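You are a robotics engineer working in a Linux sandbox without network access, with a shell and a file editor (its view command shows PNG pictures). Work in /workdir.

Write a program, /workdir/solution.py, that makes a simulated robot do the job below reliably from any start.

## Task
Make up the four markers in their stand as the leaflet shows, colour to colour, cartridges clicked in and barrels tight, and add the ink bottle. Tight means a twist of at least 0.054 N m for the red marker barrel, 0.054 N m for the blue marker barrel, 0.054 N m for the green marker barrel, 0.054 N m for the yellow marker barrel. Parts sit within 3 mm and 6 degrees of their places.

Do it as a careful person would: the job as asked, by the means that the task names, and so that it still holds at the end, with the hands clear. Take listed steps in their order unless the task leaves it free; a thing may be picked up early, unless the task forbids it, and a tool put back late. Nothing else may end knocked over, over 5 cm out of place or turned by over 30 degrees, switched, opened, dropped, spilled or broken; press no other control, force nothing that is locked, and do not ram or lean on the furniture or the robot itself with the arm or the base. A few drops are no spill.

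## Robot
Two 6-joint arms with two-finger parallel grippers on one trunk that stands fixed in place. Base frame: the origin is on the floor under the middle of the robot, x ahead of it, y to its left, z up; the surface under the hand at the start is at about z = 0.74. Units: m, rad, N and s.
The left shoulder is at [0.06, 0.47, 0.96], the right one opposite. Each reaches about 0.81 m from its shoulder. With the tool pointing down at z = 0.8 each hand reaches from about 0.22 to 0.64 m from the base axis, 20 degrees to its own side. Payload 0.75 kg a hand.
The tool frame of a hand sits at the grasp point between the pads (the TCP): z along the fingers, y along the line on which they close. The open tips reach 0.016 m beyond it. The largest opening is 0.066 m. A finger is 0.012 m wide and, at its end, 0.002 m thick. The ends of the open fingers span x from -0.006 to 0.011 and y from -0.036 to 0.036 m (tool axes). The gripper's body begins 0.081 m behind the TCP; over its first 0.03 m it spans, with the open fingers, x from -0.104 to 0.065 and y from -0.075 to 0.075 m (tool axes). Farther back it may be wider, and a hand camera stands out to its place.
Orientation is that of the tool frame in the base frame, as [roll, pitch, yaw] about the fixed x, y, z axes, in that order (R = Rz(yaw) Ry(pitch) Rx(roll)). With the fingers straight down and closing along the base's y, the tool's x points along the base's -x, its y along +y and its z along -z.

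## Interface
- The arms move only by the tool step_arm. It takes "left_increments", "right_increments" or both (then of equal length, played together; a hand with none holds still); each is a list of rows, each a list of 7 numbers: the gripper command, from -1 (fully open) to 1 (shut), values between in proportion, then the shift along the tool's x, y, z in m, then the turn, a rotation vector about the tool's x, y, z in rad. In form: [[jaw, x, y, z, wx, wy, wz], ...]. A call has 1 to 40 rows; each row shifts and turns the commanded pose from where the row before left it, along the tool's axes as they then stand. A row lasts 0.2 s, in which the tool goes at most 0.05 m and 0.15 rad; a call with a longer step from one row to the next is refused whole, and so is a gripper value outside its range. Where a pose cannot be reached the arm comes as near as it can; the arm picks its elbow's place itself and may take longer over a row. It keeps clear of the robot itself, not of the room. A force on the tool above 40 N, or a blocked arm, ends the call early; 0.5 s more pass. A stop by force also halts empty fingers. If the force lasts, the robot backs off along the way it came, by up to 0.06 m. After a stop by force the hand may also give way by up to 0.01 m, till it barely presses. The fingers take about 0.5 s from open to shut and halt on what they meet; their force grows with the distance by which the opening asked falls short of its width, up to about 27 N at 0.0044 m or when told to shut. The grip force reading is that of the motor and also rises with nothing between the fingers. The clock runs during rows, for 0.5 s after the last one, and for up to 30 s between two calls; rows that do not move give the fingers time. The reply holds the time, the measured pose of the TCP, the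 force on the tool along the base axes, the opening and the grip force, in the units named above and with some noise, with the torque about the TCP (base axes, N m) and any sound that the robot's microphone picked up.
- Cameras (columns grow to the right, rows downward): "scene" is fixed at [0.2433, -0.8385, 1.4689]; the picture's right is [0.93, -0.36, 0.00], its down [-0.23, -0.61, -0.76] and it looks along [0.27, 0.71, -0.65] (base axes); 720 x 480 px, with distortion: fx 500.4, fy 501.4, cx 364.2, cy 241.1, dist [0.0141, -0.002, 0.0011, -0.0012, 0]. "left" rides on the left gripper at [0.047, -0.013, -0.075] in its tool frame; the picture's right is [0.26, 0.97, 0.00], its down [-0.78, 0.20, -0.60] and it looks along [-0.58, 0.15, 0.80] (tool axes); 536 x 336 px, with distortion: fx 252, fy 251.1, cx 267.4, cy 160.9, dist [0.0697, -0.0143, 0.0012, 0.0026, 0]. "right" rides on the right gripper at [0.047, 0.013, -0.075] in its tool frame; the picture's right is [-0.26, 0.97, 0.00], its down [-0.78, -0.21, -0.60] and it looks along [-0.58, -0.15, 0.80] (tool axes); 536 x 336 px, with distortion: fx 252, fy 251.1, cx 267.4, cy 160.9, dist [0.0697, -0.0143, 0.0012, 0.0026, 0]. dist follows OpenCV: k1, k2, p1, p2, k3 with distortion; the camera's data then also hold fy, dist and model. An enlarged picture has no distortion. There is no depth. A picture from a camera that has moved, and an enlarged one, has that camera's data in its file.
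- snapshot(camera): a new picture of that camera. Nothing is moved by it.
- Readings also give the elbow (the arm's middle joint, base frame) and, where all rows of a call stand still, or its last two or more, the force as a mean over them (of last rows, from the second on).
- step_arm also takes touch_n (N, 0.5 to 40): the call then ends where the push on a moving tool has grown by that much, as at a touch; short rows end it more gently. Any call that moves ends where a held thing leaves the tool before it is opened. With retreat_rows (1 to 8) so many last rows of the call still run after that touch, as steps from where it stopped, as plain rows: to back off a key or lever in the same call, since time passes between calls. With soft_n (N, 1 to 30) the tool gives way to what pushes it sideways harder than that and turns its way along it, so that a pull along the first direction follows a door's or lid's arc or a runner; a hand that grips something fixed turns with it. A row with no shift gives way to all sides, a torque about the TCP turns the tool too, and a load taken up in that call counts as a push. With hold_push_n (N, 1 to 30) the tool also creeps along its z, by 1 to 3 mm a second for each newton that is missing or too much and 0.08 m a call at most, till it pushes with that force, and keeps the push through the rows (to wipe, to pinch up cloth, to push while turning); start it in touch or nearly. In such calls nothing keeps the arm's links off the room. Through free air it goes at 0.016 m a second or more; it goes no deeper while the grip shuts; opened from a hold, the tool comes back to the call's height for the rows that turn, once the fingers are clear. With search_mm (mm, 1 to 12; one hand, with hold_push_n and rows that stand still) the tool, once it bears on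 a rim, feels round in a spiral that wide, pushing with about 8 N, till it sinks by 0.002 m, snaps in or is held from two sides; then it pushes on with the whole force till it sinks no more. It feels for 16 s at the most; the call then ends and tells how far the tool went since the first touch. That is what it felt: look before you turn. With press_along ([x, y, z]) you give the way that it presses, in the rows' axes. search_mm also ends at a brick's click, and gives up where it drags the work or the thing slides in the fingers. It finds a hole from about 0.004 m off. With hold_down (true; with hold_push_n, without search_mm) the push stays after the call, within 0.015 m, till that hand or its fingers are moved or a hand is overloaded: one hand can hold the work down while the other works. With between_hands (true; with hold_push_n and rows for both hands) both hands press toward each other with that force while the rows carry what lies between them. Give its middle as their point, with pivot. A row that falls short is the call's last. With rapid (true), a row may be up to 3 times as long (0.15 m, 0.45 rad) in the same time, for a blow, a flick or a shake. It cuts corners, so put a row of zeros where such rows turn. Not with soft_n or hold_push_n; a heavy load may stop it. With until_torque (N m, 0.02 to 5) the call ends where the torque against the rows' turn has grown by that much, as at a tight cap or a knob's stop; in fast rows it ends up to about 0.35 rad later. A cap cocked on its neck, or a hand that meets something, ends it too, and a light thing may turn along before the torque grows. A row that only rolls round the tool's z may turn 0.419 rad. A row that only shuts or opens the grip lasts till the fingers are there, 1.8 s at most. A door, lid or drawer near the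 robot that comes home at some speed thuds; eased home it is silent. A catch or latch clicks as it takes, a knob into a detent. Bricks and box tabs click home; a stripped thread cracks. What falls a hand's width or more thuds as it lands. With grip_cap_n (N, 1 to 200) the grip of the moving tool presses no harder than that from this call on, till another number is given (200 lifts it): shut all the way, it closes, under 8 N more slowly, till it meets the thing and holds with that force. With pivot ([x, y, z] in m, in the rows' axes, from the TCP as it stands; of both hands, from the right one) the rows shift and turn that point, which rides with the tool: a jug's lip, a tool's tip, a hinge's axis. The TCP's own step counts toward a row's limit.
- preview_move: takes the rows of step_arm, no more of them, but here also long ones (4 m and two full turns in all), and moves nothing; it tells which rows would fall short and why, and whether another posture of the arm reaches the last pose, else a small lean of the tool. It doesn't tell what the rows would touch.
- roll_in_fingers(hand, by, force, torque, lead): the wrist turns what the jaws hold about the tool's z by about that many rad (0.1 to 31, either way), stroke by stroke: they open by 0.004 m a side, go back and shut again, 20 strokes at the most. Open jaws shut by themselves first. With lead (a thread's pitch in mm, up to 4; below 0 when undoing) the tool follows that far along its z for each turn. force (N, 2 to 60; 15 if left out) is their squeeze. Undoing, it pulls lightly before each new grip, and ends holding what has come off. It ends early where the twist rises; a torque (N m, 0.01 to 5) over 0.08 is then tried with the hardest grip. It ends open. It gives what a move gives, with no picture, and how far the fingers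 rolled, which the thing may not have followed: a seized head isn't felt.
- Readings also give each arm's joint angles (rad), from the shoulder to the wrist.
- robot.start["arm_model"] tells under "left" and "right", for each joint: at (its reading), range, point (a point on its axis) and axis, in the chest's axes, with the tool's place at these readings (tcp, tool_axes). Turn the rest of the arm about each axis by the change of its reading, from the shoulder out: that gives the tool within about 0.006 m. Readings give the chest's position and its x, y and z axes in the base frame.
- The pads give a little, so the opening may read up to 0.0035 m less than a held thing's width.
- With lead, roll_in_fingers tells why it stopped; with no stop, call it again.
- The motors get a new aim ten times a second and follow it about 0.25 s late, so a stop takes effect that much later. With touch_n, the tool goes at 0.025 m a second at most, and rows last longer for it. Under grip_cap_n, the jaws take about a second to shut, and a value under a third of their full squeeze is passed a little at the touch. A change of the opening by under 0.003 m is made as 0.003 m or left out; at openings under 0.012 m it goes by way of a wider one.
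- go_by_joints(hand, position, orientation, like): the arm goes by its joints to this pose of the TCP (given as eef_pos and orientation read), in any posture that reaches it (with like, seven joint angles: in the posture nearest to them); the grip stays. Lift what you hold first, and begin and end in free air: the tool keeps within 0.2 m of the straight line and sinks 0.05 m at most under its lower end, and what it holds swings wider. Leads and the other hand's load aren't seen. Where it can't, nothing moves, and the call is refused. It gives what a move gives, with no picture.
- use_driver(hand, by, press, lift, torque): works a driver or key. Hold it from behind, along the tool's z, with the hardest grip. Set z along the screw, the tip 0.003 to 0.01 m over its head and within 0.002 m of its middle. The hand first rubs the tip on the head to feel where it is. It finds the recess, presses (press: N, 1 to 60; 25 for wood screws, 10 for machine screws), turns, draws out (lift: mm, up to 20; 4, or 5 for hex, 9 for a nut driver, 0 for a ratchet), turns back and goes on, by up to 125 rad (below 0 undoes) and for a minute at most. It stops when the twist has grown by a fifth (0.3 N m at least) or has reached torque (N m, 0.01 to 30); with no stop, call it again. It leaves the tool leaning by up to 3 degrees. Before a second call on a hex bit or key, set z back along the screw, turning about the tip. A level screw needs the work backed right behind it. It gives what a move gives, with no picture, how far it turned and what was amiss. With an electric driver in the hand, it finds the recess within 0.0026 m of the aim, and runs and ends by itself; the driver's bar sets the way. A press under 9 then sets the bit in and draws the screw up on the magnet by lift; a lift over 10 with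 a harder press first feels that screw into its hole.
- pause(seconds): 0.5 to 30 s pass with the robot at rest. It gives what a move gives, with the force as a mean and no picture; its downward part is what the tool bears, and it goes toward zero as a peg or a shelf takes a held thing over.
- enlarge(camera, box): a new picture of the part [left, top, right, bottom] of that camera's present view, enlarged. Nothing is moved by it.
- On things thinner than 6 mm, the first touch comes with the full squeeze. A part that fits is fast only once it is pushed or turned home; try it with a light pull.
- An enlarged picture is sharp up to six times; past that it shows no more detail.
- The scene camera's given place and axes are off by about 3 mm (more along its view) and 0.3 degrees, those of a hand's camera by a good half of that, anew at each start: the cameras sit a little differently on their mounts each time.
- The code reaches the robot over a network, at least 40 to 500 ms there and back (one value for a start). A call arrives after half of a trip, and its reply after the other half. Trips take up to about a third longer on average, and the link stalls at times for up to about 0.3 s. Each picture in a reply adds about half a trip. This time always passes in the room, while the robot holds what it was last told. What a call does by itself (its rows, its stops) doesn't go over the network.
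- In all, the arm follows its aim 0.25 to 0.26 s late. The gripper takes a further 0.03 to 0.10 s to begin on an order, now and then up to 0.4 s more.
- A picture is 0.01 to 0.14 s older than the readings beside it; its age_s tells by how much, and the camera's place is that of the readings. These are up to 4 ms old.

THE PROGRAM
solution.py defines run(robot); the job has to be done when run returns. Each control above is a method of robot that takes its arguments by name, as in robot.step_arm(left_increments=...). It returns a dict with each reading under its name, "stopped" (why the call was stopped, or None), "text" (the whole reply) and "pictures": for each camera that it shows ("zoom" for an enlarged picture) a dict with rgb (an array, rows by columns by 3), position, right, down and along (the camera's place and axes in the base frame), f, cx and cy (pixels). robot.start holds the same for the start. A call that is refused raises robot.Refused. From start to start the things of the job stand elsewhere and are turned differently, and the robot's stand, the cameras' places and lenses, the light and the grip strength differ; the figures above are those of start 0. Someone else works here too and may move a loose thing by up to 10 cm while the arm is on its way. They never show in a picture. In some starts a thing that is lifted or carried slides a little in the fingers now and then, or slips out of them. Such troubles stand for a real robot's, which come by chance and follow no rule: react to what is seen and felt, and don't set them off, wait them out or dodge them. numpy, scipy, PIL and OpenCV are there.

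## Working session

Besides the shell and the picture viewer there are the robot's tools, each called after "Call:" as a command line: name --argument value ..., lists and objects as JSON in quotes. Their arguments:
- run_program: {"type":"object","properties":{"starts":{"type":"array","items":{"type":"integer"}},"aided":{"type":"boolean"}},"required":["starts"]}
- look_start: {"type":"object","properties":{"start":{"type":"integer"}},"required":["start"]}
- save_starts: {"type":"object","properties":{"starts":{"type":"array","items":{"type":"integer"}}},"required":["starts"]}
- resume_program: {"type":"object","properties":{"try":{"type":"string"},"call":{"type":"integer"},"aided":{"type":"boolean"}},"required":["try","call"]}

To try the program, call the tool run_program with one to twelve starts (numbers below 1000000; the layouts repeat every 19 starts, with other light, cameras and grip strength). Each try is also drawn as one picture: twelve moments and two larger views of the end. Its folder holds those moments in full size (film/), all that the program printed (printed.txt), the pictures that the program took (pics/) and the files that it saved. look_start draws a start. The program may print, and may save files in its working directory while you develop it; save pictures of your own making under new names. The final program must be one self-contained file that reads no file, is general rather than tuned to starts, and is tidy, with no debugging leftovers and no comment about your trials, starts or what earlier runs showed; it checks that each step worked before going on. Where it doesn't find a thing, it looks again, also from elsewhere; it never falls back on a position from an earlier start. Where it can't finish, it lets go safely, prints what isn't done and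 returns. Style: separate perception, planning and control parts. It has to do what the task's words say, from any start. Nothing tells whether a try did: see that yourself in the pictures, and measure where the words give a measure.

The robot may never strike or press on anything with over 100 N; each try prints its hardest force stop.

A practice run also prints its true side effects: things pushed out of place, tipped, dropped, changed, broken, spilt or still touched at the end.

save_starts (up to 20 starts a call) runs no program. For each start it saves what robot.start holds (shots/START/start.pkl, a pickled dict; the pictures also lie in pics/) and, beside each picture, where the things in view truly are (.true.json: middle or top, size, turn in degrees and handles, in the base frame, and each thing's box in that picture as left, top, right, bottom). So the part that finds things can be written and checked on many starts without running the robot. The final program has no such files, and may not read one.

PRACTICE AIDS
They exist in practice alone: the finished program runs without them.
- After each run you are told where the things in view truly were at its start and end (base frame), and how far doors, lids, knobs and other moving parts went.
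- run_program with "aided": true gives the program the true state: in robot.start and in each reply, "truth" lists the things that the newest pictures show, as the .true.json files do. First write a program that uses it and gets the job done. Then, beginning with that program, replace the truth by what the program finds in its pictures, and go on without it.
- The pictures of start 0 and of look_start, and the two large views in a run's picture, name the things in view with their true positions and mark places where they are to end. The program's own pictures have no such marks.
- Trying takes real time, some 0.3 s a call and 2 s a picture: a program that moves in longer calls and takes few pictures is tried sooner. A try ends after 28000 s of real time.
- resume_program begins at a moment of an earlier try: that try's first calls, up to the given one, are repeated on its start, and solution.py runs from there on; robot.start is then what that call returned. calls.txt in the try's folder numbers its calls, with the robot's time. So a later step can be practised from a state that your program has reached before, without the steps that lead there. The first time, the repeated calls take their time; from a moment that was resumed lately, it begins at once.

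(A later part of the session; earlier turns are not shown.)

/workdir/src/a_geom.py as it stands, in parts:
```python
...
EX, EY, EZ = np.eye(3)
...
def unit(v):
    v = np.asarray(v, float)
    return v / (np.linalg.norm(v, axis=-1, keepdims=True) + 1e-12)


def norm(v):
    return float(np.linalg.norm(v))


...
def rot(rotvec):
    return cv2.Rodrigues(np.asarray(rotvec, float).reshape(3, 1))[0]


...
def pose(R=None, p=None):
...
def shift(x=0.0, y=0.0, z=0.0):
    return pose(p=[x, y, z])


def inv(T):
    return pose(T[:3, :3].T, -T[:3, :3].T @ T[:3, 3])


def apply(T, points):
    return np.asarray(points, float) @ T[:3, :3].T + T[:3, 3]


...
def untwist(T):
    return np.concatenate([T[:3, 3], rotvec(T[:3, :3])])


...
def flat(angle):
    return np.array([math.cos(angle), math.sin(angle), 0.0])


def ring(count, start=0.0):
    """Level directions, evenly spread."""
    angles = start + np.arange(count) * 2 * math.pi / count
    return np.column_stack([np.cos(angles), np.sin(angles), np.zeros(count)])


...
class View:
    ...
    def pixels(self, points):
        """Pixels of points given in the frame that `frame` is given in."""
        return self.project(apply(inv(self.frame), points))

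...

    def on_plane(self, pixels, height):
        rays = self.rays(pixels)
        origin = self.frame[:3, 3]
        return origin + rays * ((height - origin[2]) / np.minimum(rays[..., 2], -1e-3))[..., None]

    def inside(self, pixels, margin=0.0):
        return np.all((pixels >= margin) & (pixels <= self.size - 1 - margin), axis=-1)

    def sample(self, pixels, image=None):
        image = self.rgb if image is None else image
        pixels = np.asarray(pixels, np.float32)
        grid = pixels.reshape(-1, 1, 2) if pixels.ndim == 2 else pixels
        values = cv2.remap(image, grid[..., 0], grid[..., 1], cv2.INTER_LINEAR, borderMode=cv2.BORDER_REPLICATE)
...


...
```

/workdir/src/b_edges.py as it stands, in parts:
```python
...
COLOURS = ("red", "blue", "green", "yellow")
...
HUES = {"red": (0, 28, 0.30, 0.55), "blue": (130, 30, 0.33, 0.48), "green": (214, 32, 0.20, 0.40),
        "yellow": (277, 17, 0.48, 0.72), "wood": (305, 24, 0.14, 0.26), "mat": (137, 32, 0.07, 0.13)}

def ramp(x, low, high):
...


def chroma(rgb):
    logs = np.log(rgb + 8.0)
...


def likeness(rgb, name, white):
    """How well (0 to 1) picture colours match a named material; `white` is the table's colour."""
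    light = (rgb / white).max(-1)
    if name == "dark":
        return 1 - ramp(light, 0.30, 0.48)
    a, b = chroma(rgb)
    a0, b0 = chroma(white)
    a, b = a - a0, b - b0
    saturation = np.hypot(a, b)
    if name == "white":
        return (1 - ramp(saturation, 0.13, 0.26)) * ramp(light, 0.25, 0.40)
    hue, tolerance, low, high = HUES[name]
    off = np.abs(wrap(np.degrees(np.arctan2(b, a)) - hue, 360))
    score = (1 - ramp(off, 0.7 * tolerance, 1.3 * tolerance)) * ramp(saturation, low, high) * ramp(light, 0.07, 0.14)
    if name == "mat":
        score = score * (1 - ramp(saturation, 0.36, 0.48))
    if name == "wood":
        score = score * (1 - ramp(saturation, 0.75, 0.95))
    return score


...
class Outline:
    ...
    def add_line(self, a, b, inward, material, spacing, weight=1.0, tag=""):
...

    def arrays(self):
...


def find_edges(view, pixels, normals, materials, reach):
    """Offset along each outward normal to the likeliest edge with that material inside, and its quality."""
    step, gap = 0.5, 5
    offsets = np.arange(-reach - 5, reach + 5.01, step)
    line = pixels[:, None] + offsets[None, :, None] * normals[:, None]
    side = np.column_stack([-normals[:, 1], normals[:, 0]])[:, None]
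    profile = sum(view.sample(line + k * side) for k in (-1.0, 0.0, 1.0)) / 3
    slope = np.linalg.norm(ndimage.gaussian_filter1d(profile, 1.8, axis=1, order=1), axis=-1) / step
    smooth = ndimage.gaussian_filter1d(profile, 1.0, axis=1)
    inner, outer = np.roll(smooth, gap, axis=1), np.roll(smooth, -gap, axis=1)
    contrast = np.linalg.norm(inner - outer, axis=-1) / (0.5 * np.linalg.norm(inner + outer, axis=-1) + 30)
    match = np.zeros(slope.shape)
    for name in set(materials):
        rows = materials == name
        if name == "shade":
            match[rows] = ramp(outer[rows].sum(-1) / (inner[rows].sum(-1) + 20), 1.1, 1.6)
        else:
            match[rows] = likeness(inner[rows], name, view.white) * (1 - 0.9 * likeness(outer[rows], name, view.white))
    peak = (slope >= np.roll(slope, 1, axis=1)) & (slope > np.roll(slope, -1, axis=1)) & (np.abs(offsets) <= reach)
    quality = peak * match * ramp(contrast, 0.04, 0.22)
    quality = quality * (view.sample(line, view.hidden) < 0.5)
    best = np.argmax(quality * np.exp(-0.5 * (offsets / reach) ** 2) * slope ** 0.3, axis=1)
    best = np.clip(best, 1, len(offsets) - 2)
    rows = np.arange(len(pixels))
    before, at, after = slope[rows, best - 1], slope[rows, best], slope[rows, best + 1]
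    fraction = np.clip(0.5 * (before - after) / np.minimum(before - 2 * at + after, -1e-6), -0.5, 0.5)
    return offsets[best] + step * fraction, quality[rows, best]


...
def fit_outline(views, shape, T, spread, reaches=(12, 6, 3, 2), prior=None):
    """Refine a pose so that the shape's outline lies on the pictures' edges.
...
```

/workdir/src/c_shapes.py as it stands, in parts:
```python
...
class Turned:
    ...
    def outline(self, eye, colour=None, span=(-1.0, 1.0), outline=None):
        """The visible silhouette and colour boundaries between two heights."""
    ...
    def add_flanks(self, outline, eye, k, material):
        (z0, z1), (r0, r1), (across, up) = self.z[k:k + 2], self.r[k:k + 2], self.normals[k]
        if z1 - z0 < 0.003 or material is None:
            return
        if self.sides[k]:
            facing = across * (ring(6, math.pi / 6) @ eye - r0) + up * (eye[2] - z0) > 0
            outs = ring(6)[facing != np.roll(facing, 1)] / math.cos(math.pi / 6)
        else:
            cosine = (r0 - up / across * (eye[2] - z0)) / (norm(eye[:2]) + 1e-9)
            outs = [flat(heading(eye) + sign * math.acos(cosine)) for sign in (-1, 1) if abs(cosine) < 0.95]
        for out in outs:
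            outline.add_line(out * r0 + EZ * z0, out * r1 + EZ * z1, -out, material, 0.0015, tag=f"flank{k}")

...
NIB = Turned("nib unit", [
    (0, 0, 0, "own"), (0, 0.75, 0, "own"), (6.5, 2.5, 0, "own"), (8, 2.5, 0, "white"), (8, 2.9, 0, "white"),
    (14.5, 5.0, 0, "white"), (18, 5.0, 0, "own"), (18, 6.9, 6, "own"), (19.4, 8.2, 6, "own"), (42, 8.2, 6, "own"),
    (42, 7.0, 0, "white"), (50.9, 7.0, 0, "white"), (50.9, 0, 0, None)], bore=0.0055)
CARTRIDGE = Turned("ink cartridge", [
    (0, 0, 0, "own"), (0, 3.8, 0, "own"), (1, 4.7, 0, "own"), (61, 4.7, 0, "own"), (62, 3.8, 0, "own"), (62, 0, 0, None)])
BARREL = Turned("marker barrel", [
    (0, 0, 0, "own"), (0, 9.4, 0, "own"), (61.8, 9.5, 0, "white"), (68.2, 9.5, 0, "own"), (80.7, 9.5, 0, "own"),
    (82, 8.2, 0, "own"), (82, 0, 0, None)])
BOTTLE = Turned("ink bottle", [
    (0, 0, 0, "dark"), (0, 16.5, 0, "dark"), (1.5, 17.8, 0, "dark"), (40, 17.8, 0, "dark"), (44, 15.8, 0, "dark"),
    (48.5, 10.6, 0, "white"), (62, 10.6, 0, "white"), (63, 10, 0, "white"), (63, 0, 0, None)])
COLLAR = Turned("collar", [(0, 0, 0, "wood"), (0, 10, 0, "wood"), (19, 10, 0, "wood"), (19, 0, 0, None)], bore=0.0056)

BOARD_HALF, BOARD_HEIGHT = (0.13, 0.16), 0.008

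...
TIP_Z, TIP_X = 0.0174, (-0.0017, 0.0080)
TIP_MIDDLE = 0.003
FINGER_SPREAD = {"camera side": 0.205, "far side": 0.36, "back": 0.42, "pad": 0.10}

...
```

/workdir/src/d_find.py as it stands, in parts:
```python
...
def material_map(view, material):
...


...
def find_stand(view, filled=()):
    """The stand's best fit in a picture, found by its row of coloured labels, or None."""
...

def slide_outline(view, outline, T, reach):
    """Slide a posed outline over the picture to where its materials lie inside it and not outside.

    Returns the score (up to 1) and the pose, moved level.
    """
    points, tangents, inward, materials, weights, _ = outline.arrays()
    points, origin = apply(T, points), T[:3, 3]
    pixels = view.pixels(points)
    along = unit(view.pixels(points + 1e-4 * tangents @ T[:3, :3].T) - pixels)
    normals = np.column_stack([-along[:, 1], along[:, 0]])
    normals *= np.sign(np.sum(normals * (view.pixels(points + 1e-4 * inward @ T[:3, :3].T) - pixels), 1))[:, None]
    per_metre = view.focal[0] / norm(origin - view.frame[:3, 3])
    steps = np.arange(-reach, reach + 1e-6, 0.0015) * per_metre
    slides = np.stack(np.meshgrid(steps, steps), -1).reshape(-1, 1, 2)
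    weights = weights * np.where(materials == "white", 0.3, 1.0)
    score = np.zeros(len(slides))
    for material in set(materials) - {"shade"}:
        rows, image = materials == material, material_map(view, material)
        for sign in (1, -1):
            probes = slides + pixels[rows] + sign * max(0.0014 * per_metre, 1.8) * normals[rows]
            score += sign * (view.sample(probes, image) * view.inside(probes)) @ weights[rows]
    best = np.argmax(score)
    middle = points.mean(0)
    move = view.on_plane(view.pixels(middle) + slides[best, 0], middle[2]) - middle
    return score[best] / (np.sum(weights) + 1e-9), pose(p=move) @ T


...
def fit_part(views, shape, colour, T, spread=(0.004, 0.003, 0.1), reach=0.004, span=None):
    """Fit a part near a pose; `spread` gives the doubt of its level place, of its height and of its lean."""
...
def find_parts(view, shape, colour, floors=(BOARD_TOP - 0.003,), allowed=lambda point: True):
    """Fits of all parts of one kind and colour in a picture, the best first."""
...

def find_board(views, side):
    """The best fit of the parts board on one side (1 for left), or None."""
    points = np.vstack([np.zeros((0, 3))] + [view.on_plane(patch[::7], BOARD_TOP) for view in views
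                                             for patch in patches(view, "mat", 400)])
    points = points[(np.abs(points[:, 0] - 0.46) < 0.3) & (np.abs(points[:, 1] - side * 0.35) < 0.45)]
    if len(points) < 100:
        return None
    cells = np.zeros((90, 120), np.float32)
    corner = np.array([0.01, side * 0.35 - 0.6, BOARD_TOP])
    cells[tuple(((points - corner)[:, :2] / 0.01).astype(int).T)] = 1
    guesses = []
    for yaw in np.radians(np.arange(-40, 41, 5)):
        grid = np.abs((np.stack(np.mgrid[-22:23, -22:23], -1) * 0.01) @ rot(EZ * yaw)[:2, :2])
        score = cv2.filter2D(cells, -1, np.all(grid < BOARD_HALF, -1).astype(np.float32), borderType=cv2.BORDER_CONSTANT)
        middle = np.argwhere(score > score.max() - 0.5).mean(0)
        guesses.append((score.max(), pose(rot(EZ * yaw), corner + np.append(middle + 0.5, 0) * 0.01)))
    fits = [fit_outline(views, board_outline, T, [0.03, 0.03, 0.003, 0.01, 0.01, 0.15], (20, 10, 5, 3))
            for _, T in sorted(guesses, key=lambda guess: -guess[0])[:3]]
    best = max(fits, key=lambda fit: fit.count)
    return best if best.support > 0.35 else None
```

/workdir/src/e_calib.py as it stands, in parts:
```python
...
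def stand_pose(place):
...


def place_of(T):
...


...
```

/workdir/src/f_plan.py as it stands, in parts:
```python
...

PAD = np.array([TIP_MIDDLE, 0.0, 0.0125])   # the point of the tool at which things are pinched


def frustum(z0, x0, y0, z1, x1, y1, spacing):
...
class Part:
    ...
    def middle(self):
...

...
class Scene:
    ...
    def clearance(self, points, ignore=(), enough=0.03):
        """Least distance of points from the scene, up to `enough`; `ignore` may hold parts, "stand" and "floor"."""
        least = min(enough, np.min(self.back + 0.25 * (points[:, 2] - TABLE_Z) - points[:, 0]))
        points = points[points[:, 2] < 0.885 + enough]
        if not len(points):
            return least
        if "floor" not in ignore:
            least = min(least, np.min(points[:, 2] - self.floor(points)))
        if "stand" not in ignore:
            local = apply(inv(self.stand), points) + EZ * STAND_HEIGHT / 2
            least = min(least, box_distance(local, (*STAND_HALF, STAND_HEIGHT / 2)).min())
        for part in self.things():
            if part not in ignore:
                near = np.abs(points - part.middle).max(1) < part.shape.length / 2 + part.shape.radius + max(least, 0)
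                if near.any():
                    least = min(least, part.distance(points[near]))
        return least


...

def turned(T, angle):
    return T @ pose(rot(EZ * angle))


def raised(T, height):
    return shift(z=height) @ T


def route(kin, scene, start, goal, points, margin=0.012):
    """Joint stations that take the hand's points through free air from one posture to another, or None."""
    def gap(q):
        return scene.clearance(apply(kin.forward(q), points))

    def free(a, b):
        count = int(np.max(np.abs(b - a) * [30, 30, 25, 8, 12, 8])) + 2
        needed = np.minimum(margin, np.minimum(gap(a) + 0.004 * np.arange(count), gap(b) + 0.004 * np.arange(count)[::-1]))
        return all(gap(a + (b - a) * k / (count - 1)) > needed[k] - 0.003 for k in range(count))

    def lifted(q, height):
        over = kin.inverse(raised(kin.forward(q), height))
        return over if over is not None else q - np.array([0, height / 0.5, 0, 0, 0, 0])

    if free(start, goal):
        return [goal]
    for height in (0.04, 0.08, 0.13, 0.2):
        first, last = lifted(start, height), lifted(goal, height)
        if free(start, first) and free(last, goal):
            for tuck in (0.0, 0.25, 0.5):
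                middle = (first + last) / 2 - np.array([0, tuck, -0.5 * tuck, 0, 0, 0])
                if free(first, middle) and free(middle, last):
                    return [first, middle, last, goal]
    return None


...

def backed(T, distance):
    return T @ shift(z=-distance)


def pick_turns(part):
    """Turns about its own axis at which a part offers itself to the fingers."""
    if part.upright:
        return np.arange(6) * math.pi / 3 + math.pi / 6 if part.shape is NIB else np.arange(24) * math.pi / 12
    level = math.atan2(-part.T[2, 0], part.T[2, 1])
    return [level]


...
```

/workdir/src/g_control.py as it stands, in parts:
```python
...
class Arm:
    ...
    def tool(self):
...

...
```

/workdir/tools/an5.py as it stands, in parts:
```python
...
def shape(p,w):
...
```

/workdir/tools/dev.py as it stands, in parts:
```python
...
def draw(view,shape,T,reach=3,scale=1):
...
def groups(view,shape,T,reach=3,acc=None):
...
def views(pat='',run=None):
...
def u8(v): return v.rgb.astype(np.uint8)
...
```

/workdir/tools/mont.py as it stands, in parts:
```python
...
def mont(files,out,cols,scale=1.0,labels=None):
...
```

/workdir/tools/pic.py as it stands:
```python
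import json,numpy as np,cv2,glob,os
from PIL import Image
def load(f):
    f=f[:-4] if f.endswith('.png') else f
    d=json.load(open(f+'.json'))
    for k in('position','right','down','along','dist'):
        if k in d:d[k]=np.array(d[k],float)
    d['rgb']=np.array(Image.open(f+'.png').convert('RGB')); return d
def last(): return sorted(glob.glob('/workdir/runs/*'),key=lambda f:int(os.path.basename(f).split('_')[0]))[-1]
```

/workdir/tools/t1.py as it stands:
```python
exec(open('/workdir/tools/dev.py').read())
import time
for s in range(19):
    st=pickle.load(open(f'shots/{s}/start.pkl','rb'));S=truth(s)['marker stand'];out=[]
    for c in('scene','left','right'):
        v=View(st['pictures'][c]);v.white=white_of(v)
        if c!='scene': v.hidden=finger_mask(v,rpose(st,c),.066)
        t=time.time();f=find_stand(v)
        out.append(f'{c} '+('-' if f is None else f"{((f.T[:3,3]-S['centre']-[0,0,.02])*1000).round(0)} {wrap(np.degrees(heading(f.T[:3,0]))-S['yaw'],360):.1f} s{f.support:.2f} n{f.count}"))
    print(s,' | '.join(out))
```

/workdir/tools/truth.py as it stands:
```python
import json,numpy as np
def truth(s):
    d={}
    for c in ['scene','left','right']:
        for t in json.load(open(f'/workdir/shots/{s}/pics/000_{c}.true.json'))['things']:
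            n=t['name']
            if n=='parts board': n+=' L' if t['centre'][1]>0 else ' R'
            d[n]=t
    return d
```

View /workdir/v/a.png

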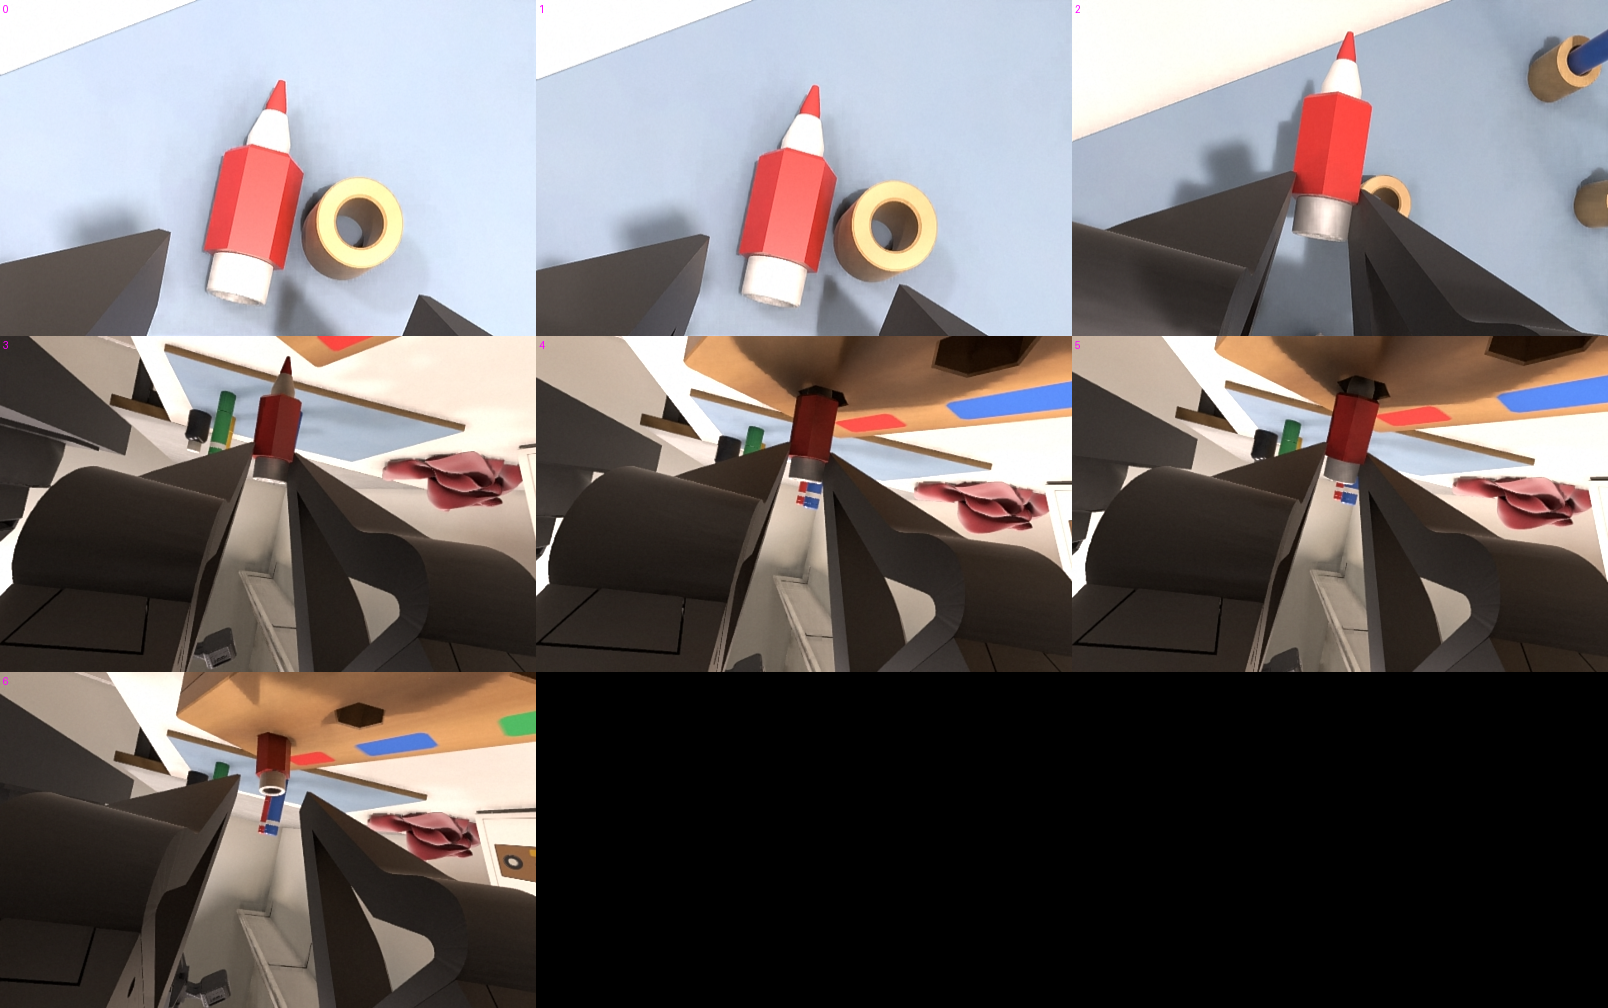

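```bash
cd /workdir && cat > tools/t5.py <<'EOF'
exec(open('/workdir/tools/dev.py').read())
acc={}
def add(n,v,P):
    px=v.pixels(P);ok=v.inside(px,2)&(v.sample(px,v.hidden)<.5)
    if ok.sum():
        rgb=v.sample(px[ok]);a,b=chroma(rgb);a0,b0=chroma(v.white);a-=a0;b-=b0
        acc.setdefault(n,[]).append(np.column_stack([np.degrees(np.arctan2(b,a))%360,np.hypot(a,b),(rgb/v.white).max(1),rgb.max(1)]))
def true_pose(t,K):
    c=np.array(t['centre'])
    if t['tilt']>45:
        z=-flat(np.radians(t['yaw']+90));x=np.cross(EZ,z);return pose(np.column_stack([x,np.cross(z,x),z]),c-z*K.length/2)
    return pose(rot(EZ*np.radians(t['yaw'])),c-EZ*K.length/2)
for run,off in(('015_start1',(.005,.003,-.001)),('015_start7',(.005,.005,-.001)),('015_start12',(-.004,-.002,0))):
    V=views(run='/workdir/runs/'+run);tr=pickle.load(open(f'/workdir/runs/{run}/truth.pkl','rb'))
    for i,v in enumerate(V):
        for K,zs in((NIB,(.023,.038)),(CARTRIDGE,(.03,.058)),(BARREL,(.02,.055))):
            t=tr.get('yellow '+K.kind)
            if not t: continue
            T=shift(*off)@true_pose(t,K);f=fit_part([v],K,'yellow',T,(.005,.002,.05),.006)
            if f.support<.4: continue
            acc.clear();add('y',v,apply(f.T,[[0,0,z] for z in np.linspace(*zs,12)]))
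            if acc: print(run,i,K.kind,np.median(acc['y'][0],0).round(2),v.white,round(f.support,2))
        for F in find_parts(v,COLLAR,None)[:2] if i<2 else []:
            acc.clear();add('y',v,apply(F.T,ring(12)*.008+EZ*.019));print('   collar',np.median(acc['y'][0],0).round(2))
        f=find_stand(v)
        if f: acc.clear();add('y',v,apply(f.T,[[x,.025,0] for x in np.linspace(-.12,.12,20)]));print('   stand',np.median(acc['y'][0],0).round(2))
        m=material_map(v,'mat');print('   mat px',(m>.5).sum())
EOF
python3 tools/t5.py 2>&1 | tail -70
```

```text
015_start1 0 nib unit [278.47   1.2    1.06 237.56] [224.68 221.04 215.64] 0.63
   collar [302.87   0.26   0.65 145.54]
   collar [301.6    0.26   0.9  202.57]
   mat px 20024
015_start1 1 nib unit [281.76   0.56   1.13 255.  ] [224.68 221.04 215.64] 0.61
015_start1 1 ink cartridge [281.33   0.9    0.62 139.46] [224.68 221.04 215.64] 1.0
   collar [302.54   0.22   0.84 188.54]
   collar [301.45   0.21   0.86 193.5 ]
   mat px 26932
   stand [305.69   0.43   0.73 153.6 ]
   mat px 23336
015_start1 3 marker barrel [284.91   0.65   0.71 150.36] [210.84 200.24 192.32] 0.6
   mat px 24121
015_start7 0 nib unit [282.5    0.45   1.19 238.17] [199.4  192.94 194.04] 0.61
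015_start7 0 ink cartridge [281.17   0.81   0.55 109.36] [199.4  192.94 194.04] 0.98
   collar [302.81   0.2    0.91 181.57]
   collar [305.15   0.2    0.95 188.92]
   mat px 26503
015_start7 1 nib unit [280.47   0.89   1.09 217.6 ] [199.4  192.94 194.04] 0.55
   collar [304.88   0.22   0.96 192.28]
   mat px 14247
015_start7 2 marker barrel [281.49   1.03   0.61 137.33] [225.2  217.2  218.32] 0.91
   stand [308.28   0.36   0.81 182.53]
   mat px 15497
   mat px 23219
015_start12 0 ink cartridge [280.55   0.9    0.74 173.46] [235.96 228.36 219.84] 0.94
   collar [301.6    0.24   0.8  187.72]
   collar [302.15   0.21   0.89 209.87]
   mat px 32008
   collar [302.47   0.23   0.95 223.46]
   collar [302.29   0.21   1.02 241.58]
   mat px 14727
   stand [303.83   0.42   0.81 172.38]
   mat px 18641
015_start12 3 marker barrel [284.67   0.75   0.46  98.19] [211.84 211.04 207.32] 0.74
   stand [304.26   0.42   0.82 173.84]
   mat px 29982
```

```bash
cd /workdir && python3 - <<'EOF'
import re
def sub(f,a,b):
    s=open(f).read();assert a in s,(f,a);open(f,'w').write(s.replace(a,b))
sub('src/b_edges.py','"yellow": (277, 17, 0.48, 0.72), "wood": (305, 24, 0.14, 0.26)','"yellow": (278, 15, 0.28, 0.45), "wood": (308, 20, 0.10, 0.19)')
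sub('src/c_shapes.py','(0.13, 0.16), 0.008','(0.16, 0.13), 0.008')
EOF
cat > tools/sub.py <<'EOF'
def sub(f,a,b):
    f='/workdir/'+f;s=open(f).read();assert s.count(a)==1,(f,a,s.count(a));open(f,'w').write(s.replace(a,b))
def cut(f,a,b,new):
    f='/workdir/'+f;s=open(f).read();i=s.index(a);j=s.index(b,i) if b else len(s);open(f,'w').write(s[:i]+new+s[j:])
EOF
cat > tools/t4.py <<'EOF'
exec(open('/workdir/tools/dev.py').read())
import time
ims=[]
for run in sys.argv[1:]:
    V=views(run='/workdir/runs/'+run);tr=pickle.load(open(f'/workdir/runs/{run}/truth.pkl','rb'))
    for i,v in enumerate(V):
        t0=time.time();im=u8(v).copy();out=[]
        jobs=[(K,c) for K in(NIB,CARTRIDGE) for c in COLOURS]+[(COLLAR,None)] if i<2 else [(BARREL,c) for c in COLOURS]+[(BOTTLE,None)]
        for K,c in jobs:
            F=find_parts(v,K,c,allowed=lambda p:p[0]<.68)
            t=tr.get(f'{c} {K.kind}' if c else K.kind)
            out.append(K.kind[:5]+(c or'')[:1]+':'+','.join(('*' if t and norm(apply(f.T,[0,0,K.length/2])-t['centre'])<.018 else '')+f'{f.score:.2f}' for f in F))
            for f in F[:1 if c else 9]:
                for p in v.pixels(apply(f.T,K.outline(apply(inv(f.T),v.frame[:3,3]),c).arrays()[0])): cv2.circle(im,(int(p[0]),int(p[1])),0,(255,0,255))
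        print(run,i,' '.join(out),round(time.time()-t0,1));ims.append(im)
    for s,W in((1,V[:2]),(-1,V[2:])):
        t0=time.time();f=find_board(W,s);print('board',f and (place_of(f.T),f.T[2,3].round(4),round(f.support,2)))
mont(ims,'v/a.png',3,1)
EOF
python3 tools/t4.py 015_start1 015_start7 015_start12; python3 tools/t1.py | tail -22 | cut -c1-150
```

```text
015_start1 0 nib ur:*0.55 nib ub:*0.38 nib ug: nib uy:*0.43 ink cr:*0.99,0.62 ink cb: ink cg:*1.00,0.58 ink cy:0.22 colla:0.76,0.71,0.67,0.34,0.33 2.5
015_start1 1 nib ur:*0.69 nib ub:*0.32 nib ug:*0.65 nib uy:*0.53 ink cr:*0.99,0.57,0.28 ink cb:*0.99,0.30 ink cg:*1.00,0.63,0.25 ink cy:*0.99,0.56,0.28 colla:0.74,0.62,0.54 3.3
015_start1 2 marker:*0.39,0.15 markeb:*0.67,0.30 markeg:*0.60 markey: ink b: 2.9
015_start1 3 marker:*0.65,0.29 markeb: markeg:*0.59,0.33 markey:*0.49 ink b:*0.58,0.38 2.1
board (array([0.5067, 0.3573, 0.0085]), np.float64(0.7475), 0.97)
board (array([ 0.5116, -0.3199,  0.0659]), np.float64(0.7482), 0.98)
015_start7 0 nib ur:*0.47 nib ub: nib ug:*0.57 nib uy:*0.58 ink cr:*0.98,0.57,0.29 ink cb:*0.98 ink cg:*1.00,0.62,0.23 ink cy:*0.95,0.54,0.29 colla:0.69,0.61,0.32,0.32,0.28,0.27 3.0
015_start7 1 nib ur:*0.44 nib ub:*0.31 nib ug: nib uy:*0.32 ink cr: ink cb:*0.54,0.42 ink cg: ink cy: colla:0.49 2.4
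015_start7 2 marker: markeb: markeg:*0.53,0.20 markey:0.49,*0.48,0.22 ink b: 3.4
015_start7 3 marker:*0.38,0.19 markeb:*0.65,0.26 markeg:*0.59 markey: ink b:*0.37,0.30 2.7
board (array([0.5089, 0.1552, 0.0838]), np.float64(0.7461), 0.85)
board (array([ 0.5047, -0.5053, -0.1383]), np.float64(0.7472), 0.94)
015_start12 0 nib ur:*0.46 nib ub:*0.56 nib ug:*0.67 nib uy: ink cr:*0.98 ink cb:*0.99 ink cg:0.30 ink cy:*0.93 colla:0.82,0.77,0.47,0.45,0.35,0.34,0.31 2.5
015_start12 1 nib ur: nib ub:*0.36 nib ug:*0.54 nib uy: ink cr: ink cb: ink cg: ink cy: colla:0.59,0.46,0.31 0.9
015_start12 2 marker: markeb: markeg:*0.64,0.23 markey: ink b: 2.4
015_start12 3 marker: markeb:*0.62 markeg:*0.37 markey:*0.62 ink b:*0.37,0.28 2.4
board (array([ 0.451 ,  0.1553, -0.0374]), np.float64(0.7472), 0.92)
board (array([ 0.4634, -0.5078,  0.1183]), np.float64(0.7505), 0.9)
0 scene [-7. -9. 13.] -0.3 s0.95 n431 | left - | right [  4. -13.  -9.] 1.6 s0.99 n333
1 scene [1. 4. 1.] 0.1 s0.81 n355 | left - | right [  6. -22.  -0.] -0.1 s0.96 n412
2 scene - | left [19. -6.  9.] 3.1 s0.99 n177 | right [-9.  4.  1.] -2.5 s0.99 n306
3 scene [ 25.  23. -50.] 0.1 s0.65 n271 | left - | right [-11.  -0.  -9.] 0.0 s0.99 n432
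4 scene - | left - | right [-0. -0.  2.] 1.5 s0.99 n294
5 scene [ 6.  7. -5.] 0.5 s0.79 n352 | left - | right [-9. 10.  2.] -1.6 s0.99 n350
6 scene [-7. -8. 12.] -0.1 s0.93 n382 | left - | right [-11.  13.  -0.] -0.1 s0.99 n320
7 scene [-11.   8.  16.] -0.6 s0.52 n240 | left - | right [ -3. -19.  -9.] 0.4 s0.99 n405
8 scene - | left - | right [-13.   3.  -2.] -1.0 s0.98 n391
9 scene [ 3. 18. 11.] -1.3 s0.88 n412 | left [ -9.  33. -18.] -1.9 s0.99 n193 | right [11. -9.  2.] 1.9 s0.99 n430
10 scene [-1. -6.  4.] 0.5 s0.98 n395 | left [9. 2. 1.] 3.1 s0.98 n181 | right [11.  9.  4.] -2.2 s0.99 n237
11 scene [-3. 10.  8.] 0.4 s0.65 n291 | left - | right [  2. -26. -10.] -1.8 s0.97 n368
12 scene [-11.   5.  23.] 0.6 s0.76 n332 | left - | right [14. -8.  8.] -1.3 s0.89 n370
13 scene [-2. -4.  5.] 0.5 s0.86 n394 | left - | right [ 1. 12.  5.] -0.6 s0.99 n416
14 scene - | left - | right [-1. -6.  0.] -3.1 s0.98 n326
15 scene [-13.  -9.  14.] -0.9 s0.57 n269 | left [  8.  20. -26.] 1.6 s0.99 n127 | right [  0. -18.  -1.] -2.7 s0.98 n305
16 scene - | left - | right [11. -6.  7.] -0.5 s0.92 n330
17 scene [-10.  21.  13.] -0.1 s0.51 n274 | left - | right [-3. -2. -1.] 0.6 s0.98 n333
18 scene [ 1. -5.  6.] -0.8 s0.79 n358 | left - | right [-7. -8. -4.] 1.4 s0.96 n372
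```

```bash
cd /workdir && python3 - <<'EOF'
exec(open('tools/sub.py').read())
sub('src/c_shapes.py','''            outs = ring(6)[facing != np.roll(facing, 1)] / math.cos(math.pi / 6)
''','''            outs = ring(6)[facing != np.roll(facing, 1)] / math.cos(math.pi / 6)
            for out in ring(6)[facing & np.roll(facing, 1)] / math.cos(math.pi / 6):
                outline.add_line(out * r0 + EZ * z0, out * r1 + EZ * z1, np.cross(EZ, out), "crease", 0.003, 0.7, "crease")
''')
sub('src/b_edges.py','''    match = np.zeros(slope.shape)
''','''    match, sharp = np.zeros(slope.shape), ramp(contrast, 0.04, 0.22)
''')
sub('src/b_edges.py','''        else:
            match[rows] = likeness(inner''','''        elif name == "crease":
            match[rows] = ramp(np.sum(unit(inner[rows]) * unit(outer[rows]), -1), 0.95, 0.98)
            sharp[rows] = ramp(contrast[rows], 0.02, 0.08)
        else:
            match[rows] = likeness(inner''')
sub('src/b_edges.py','quality = peak * match * ramp(contrast, 0.04, 0.22)\n    quality = quality * (view','quality = peak * match * sharp * (view')
sub('src/d_find.py','set(materials) - {"shade"}','set(materials) - {"shade", "crease"}')
sub('src/d_find.py','weights = weights * np.where(materials == "white", 0.3, 1.0)','weights = weights * np.where(materials == "white", 0.3, 1.0) * (materials != "crease")')
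EOF
cat > tools/t6.py <<'EOF'
exec(open('/workdir/tools/dev.py').read())
V=views(run='016');ims=[];G=V[2].x['G']
for v in V[2:6]:
    best=None
    for roll in(0,math.pi/6):
        T=turned(v.tool@G,roll);sc,T2=slide_outline(v,NIB.outline(apply(inv(T),v.frame[:3,3]),'red'),T,.008) if v is V[2] else (0,T)
        f=fit_part([v],NIB,'red',T,(.004,.004,.08),.007);print(v.tag,roll,mm(inv(v.tool@G)@f.T),round(f.support,2),f.count,round(f.rms,2),(np.sqrt(np.diag(f.covariance))*1000).round(1))
        if best is None or f.support>best.support: best=f
    im=draw(v,lambda e:NIB.outline(e,'red'),best.T)
    if v.tag in('hover','in'):
        S=stand_pose([ 0.4019,-0.016,1.1467]);f=fit_outline([v],stand_outline,S,[.005]*3+[.01]*3,(12,8,5,3,2));print('  stand',mm(inv(S)@f.T),round(f.support,2),f.count,(np.sqrt(np.diag(f.covariance))*1000).round(1),'nib in socket',mm(inv(f.T@shift(-.104))@best.T)[:3])
        im=np.minimum(im,draw(v,stand_outline,f.T))
    ims.append(im)
mont(ims,'v/a.png',2,1.4)
EOF
cat >> tools/dev.py <<'EOF'
def mm(T): return (untwist(T)*[1000,1000,1000,57.3,57.3,57.3]).round(1)
EOF
python3 tools/t6.py
```

```text
hand 0 [-0.6 -1.9 -1.3  0.7  2.4 -0.6] 0.1 12 0.46 [ 0.4  1.8  0.5 69.1 15.6 35.3]
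hand 0.5235987755982988 [-1.  -1.6 -1.7  0.7 -0.7 31.2] 0.16 16 0.74 [ 1.2  1.9  0.4 66.3 38.5 64. ]
over 0 [-0.8  0.5 -1.3 -0.9  2.5 -1.3] 0.1 12 0.4 [ 0.8  3.1  1.9 77.2 26.6 55. ]
over 0.5235987755982988 [-2.2  0.  -5.6  1.9  2.  33.8] 0.34 35 0.31 [ 0.9  2.1  1.2 56.2 24.4 35.8]
hover 0 [-0.3 -0.2 -2.1  0.1  1.7 -0.4] 0.2 23 0.42 [ 0.9  1.5  0.4 60.2 33.3 58.2]
hover 0.5235987755982988 [-0.9 -1.7 -2.3  1.1 -0.5 34.9] 0.3 32 0.52 [ 1.1  1.7  0.3 53.5 33.9 30.4]
  stand [ 0.6 -0.3  0.9 -0.3 -0.   0.1] 0.86 133 [0.3 0.7 0.4 2.8 2.6 4.9] nib in socket [ -2.4   0.6 -11.6]
in 0 [ 0.9  3.  -4.4 -5.1 -0.6 -2.4] 0.3 36 0.5 [ 0.7  0.8  0.2 18.7 24.6 46.7]
in 0.5235987755982988 [-0.5  3.1 -4.4 -5.5 -1.2 32.7] 0.42 44 0.5 [ 0.5  0.8  0.2 17.6 14.8 29. ]
  stand [ 0.7 -0.6  0.8 -0.2 -0.   0.2] 0.88 129 [0.3 0.7 0.4 2.7 2.8 5.4] nib in socket [ -3.5  -0.4 -12.6]
```

View /workdir/v/a.png

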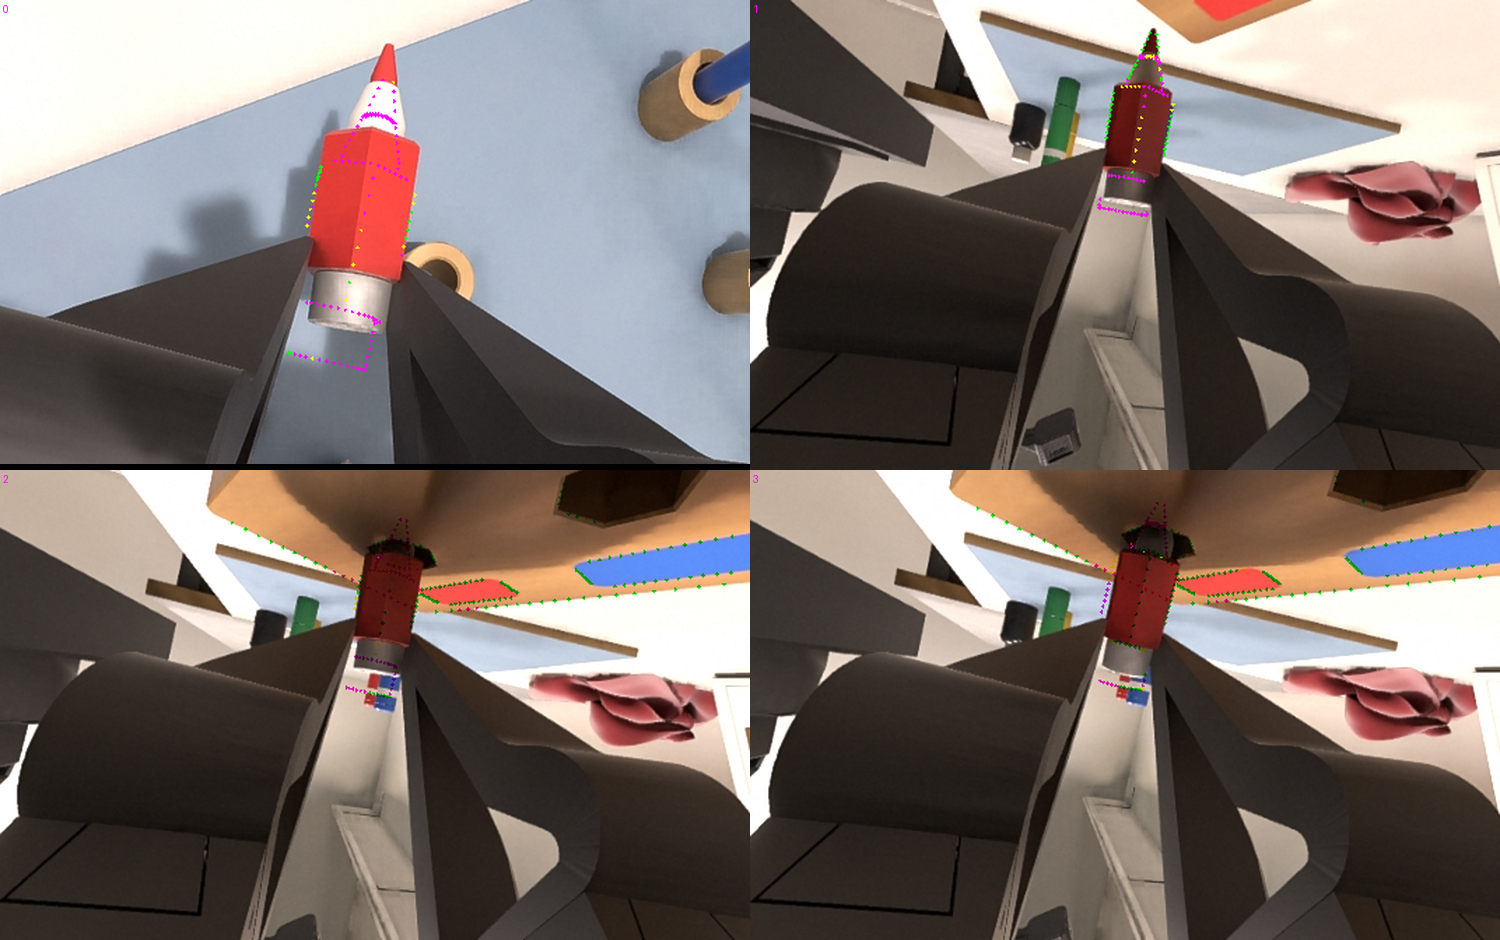

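```bash
cd /workdir && python3 - <<'EOF'
exec(open('tools/sub.py').read())
sub('src/a_geom.py','''    def on_plane(self, pixels, height):
        rays = self.rays(pixels)
        origin = self.frame[:3, 3]
        return origin + rays * ((height - origin[2]) / np.minimum(rays[..., 2], -1e-3))[..., None]
''','''    def on_plane(self, pixels, height, normal=EZ):
        """Where the pixels' rays meet a plane whose normal points to the camera's side."""
        rays, origin = self.rays(pixels), self.frame[:3, 3]
        return origin + rays * ((height - origin @ normal) / np.minimum(rays @ normal, -1e-3))[..., None]
''')
sub('src/b_edges.py','''        return (1 - ramp(saturation, 0.13, 0.26)) * ramp(light, 0.25, 0.40)''','''        return (1 - ramp(saturation, 0.15, 0.30)) * ramp(light, 0.12, 0.24)''')
sub('src/b_edges.py','ramp(light, 0.07, 0.14)','ramp(light, 0.05, 0.10)')
sub('src/b_edges.py','''        else:
            match[rows] = likeness(inner''','''        elif name == "white":
            match[rows] = 0.6 * likeness(inner[rows], name, view.white)
        else:
            match[rows] = likeness(inner''')
sub('src/d_find.py','def slide_outline(view, outline, T, reach):','def slide_outline(view, outline, T, reach, normal=EZ):')
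sub('src/d_find.py','and the pose, moved level.','and the pose, moved in the plane of the given normal.')
sub('src/d_find.py','slides[best, 0], middle[2]) - middle','slides[best, 0], middle @ normal, normal) - middle')
sub('src/d_find.py','''    points, origin = apply(T, points), T[:3, 3]
''','''    if not len(points):
        return 0.0, T
    points, origin = apply(T, points), T[:3, 3]
''')
sub('src/d_find.py','''def find_board(''','''def find_held(view, shape, colour, grasp):
    """The best fit of a part that the fingers should hold in a given grasp, though it may have slid or rolled."""
    eye, guesses = view.frame[:3, 3], []
    for lean in (0.0, -0.12, 0.12, -0.25, 0.25, -0.4, 0.4):
        T = view.tool @ pose(p=PAD) @ pose(rot(EY * lean)) @ pose(p=-PAD) @ grasp
        normal = unit(np.cross(T[:3, 2], view.tool[:3, 1]))
        score, T = slide_outline(view, shape.outline(apply(inv(T), eye), colour), T, 0.015,
                                 normal * np.sign(normal @ (eye - T[:3, 3])))
        guesses.append((score - 0.1 * abs(lean), T))
    guesses.sort(key=lambda guess: -guess[0])
    rolls = np.radians([0, 15, 30, 45] if shape is NIB else [0])
    fits = [fit_part([view], shape, colour, turned(T, roll), (0.003, 0.003, 0.1), 0.003, (-1, 1))
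            for _, T in guesses[:2] for roll in rolls]
    return max(fits, key=lambda fit: fit.support - 0.1 * fit.rms)


def find_board(''')
cut('src/f_plan.py','def turned(T','def route(','')
cut('src/f_plan.py','def backed(T','def pick_turns(','')
sub('src/f_plan.py','''PAD = np.array([TIP_MIDDLE, 0.0, 0.0125])   # the point of the tool at which things are pinched

''','')
sub('src/c_shapes.py','''TIP_MIDDLE = 0.003
''','''PAD = np.array([0.003, 0.0, 0.013])   # the point of the tool at which things are pinched
''')
sub('src/a_geom.py','''def inv(T):''','''def turned(T, angle):
    return T @ pose(rot(EZ * angle))


def raised(T, height):
    return shift(z=height) @ T


def backed(T, distance):
    return T @ shift(z=-distance)


def inv(T):''')
EOF
cat > tools/t6.py <<'EOF'
exec(open('/workdir/tools/dev.py').read())
V=views(run='016');ims=[];G=V[2].x['G'];import time
for v in V[2:4]:
    t0=time.time();f=find_held(v,NIB,'red',G);print(v.tag,mm(inv(v.tool@G)@f.T),round(f.support,2),f.count,round(f.rms,2),(np.sqrt(np.diag(f.covariance))*1000).round(1),time.time()-t0,groups(v,lambda e:NIB.outline(e,'red'),f.T))
    ims.append(draw(v,lambda e:NIB.outline(e,'red'),f.T))
mont(ims,'v/a.png',2,1.4)
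EOF
python3 tools/t6.py; python3 tools/t4.py 015_start1 015_start7
```

```text
hand [-1.7 -4.3 -8.4  0.1  3.2 43.2] 0.92 122 0.49 [ 0.2  0.3  0.1  8.6  6.7 13.7] 0.2733025550842285 {'crease': -0.02, 'flank1': 0.05, 'flank10': -0.06, 'flank4': 0.08, 'flank5': -0.02, 'flank8': -0.0, 'rim10': -0.12, 'rim11': 0.05, 'rim3': -0.32, 'rim4': 0.08, 'rim5': 0.0, 'rim7': -0.13}
over [-1.9 -3.4 -8.1  1.6  3.3 43.9] 0.82 111 0.46 [ 0.4  0.5  0.2 13.4 11.3 17. ] 0.25925636291503906 {'crease': 0.03, 'flank1': -0.09, 'flank10': 0.17, 'flank4': -0.08, 'flank8': 0.02, 'rim10': 0.06, 'rim11': -0.14, 'rim3': -0.42, 'rim4': 0.21, 'rim5': -0.23, 'rim7': 0.1, 'rim8': -0.12}
015_start1 0 nib ur:*0.54 nib ub:*0.42 nib ug: nib uy:*0.43 ink cr:*0.99,0.62 ink cb: ink cg:*1.00,0.58 ink cy:0.22 colla:0.76,0.71,0.67,0.34,0.33 2.8
015_start1 1 nib ur:*0.66 nib ub:*0.42 nib ug:*0.65 nib uy:*0.52 ink cr:*0.99,0.57,0.28 ink cb:*0.99,0.30 ink cg:*1.00,0.63,0.25 ink cy:*0.99,0.56,0.28 colla:0.74,0.62,0.54 3.7
015_start1 2 marker:*0.39,0.15 markeb:*0.67,0.30 markeg:*0.60 markey: ink b: 3.2
015_start1 3 marker:*0.65,0.29 markeb: markeg:*0.59,0.33 markey:*0.49 ink b:*0.55,0.37 2.2
board (array([0.5067, 0.3573, 0.0085]), np.float64(0.7475), 0.97)
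board (array([ 0.5116, -0.3199,  0.0659]), np.float64(0.7482), 0.98)
015_start7 0 nib ur:*0.51 nib ub: nib ug:*0.63 nib uy:*0.61 ink cr:*0.98,0.57,0.29 ink cb:*0.98 ink cg:*1.00,0.62,0.23 ink cy:*0.95,0.54,0.29 colla:0.69,0.61,0.32,0.32,0.28,0.27 3.2
015_start7 1 nib ur:*0.45 nib ub:*0.29 nib ug: nib uy:*0.36 ink cr: ink cb:*0.54,0.42 ink cg: ink cy: colla:0.49 2.5
015_start7 2 marker: markeb: markeg:*0.53,0.20 markey:0.49,*0.48,0.22 ink b: 3.5
015_start7 3 marker:*0.38,0.19 markeb:*0.65,0.26 markeg:*0.59 markey: ink b:*0.35,0.29 2.8
board (array([0.5089, 0.1552, 0.0838]), np.float64(0.7461), 0.85)
board (array([ 0.5047, -0.5053, -0.1383]), np.float64(0.7472), 0.94)
```

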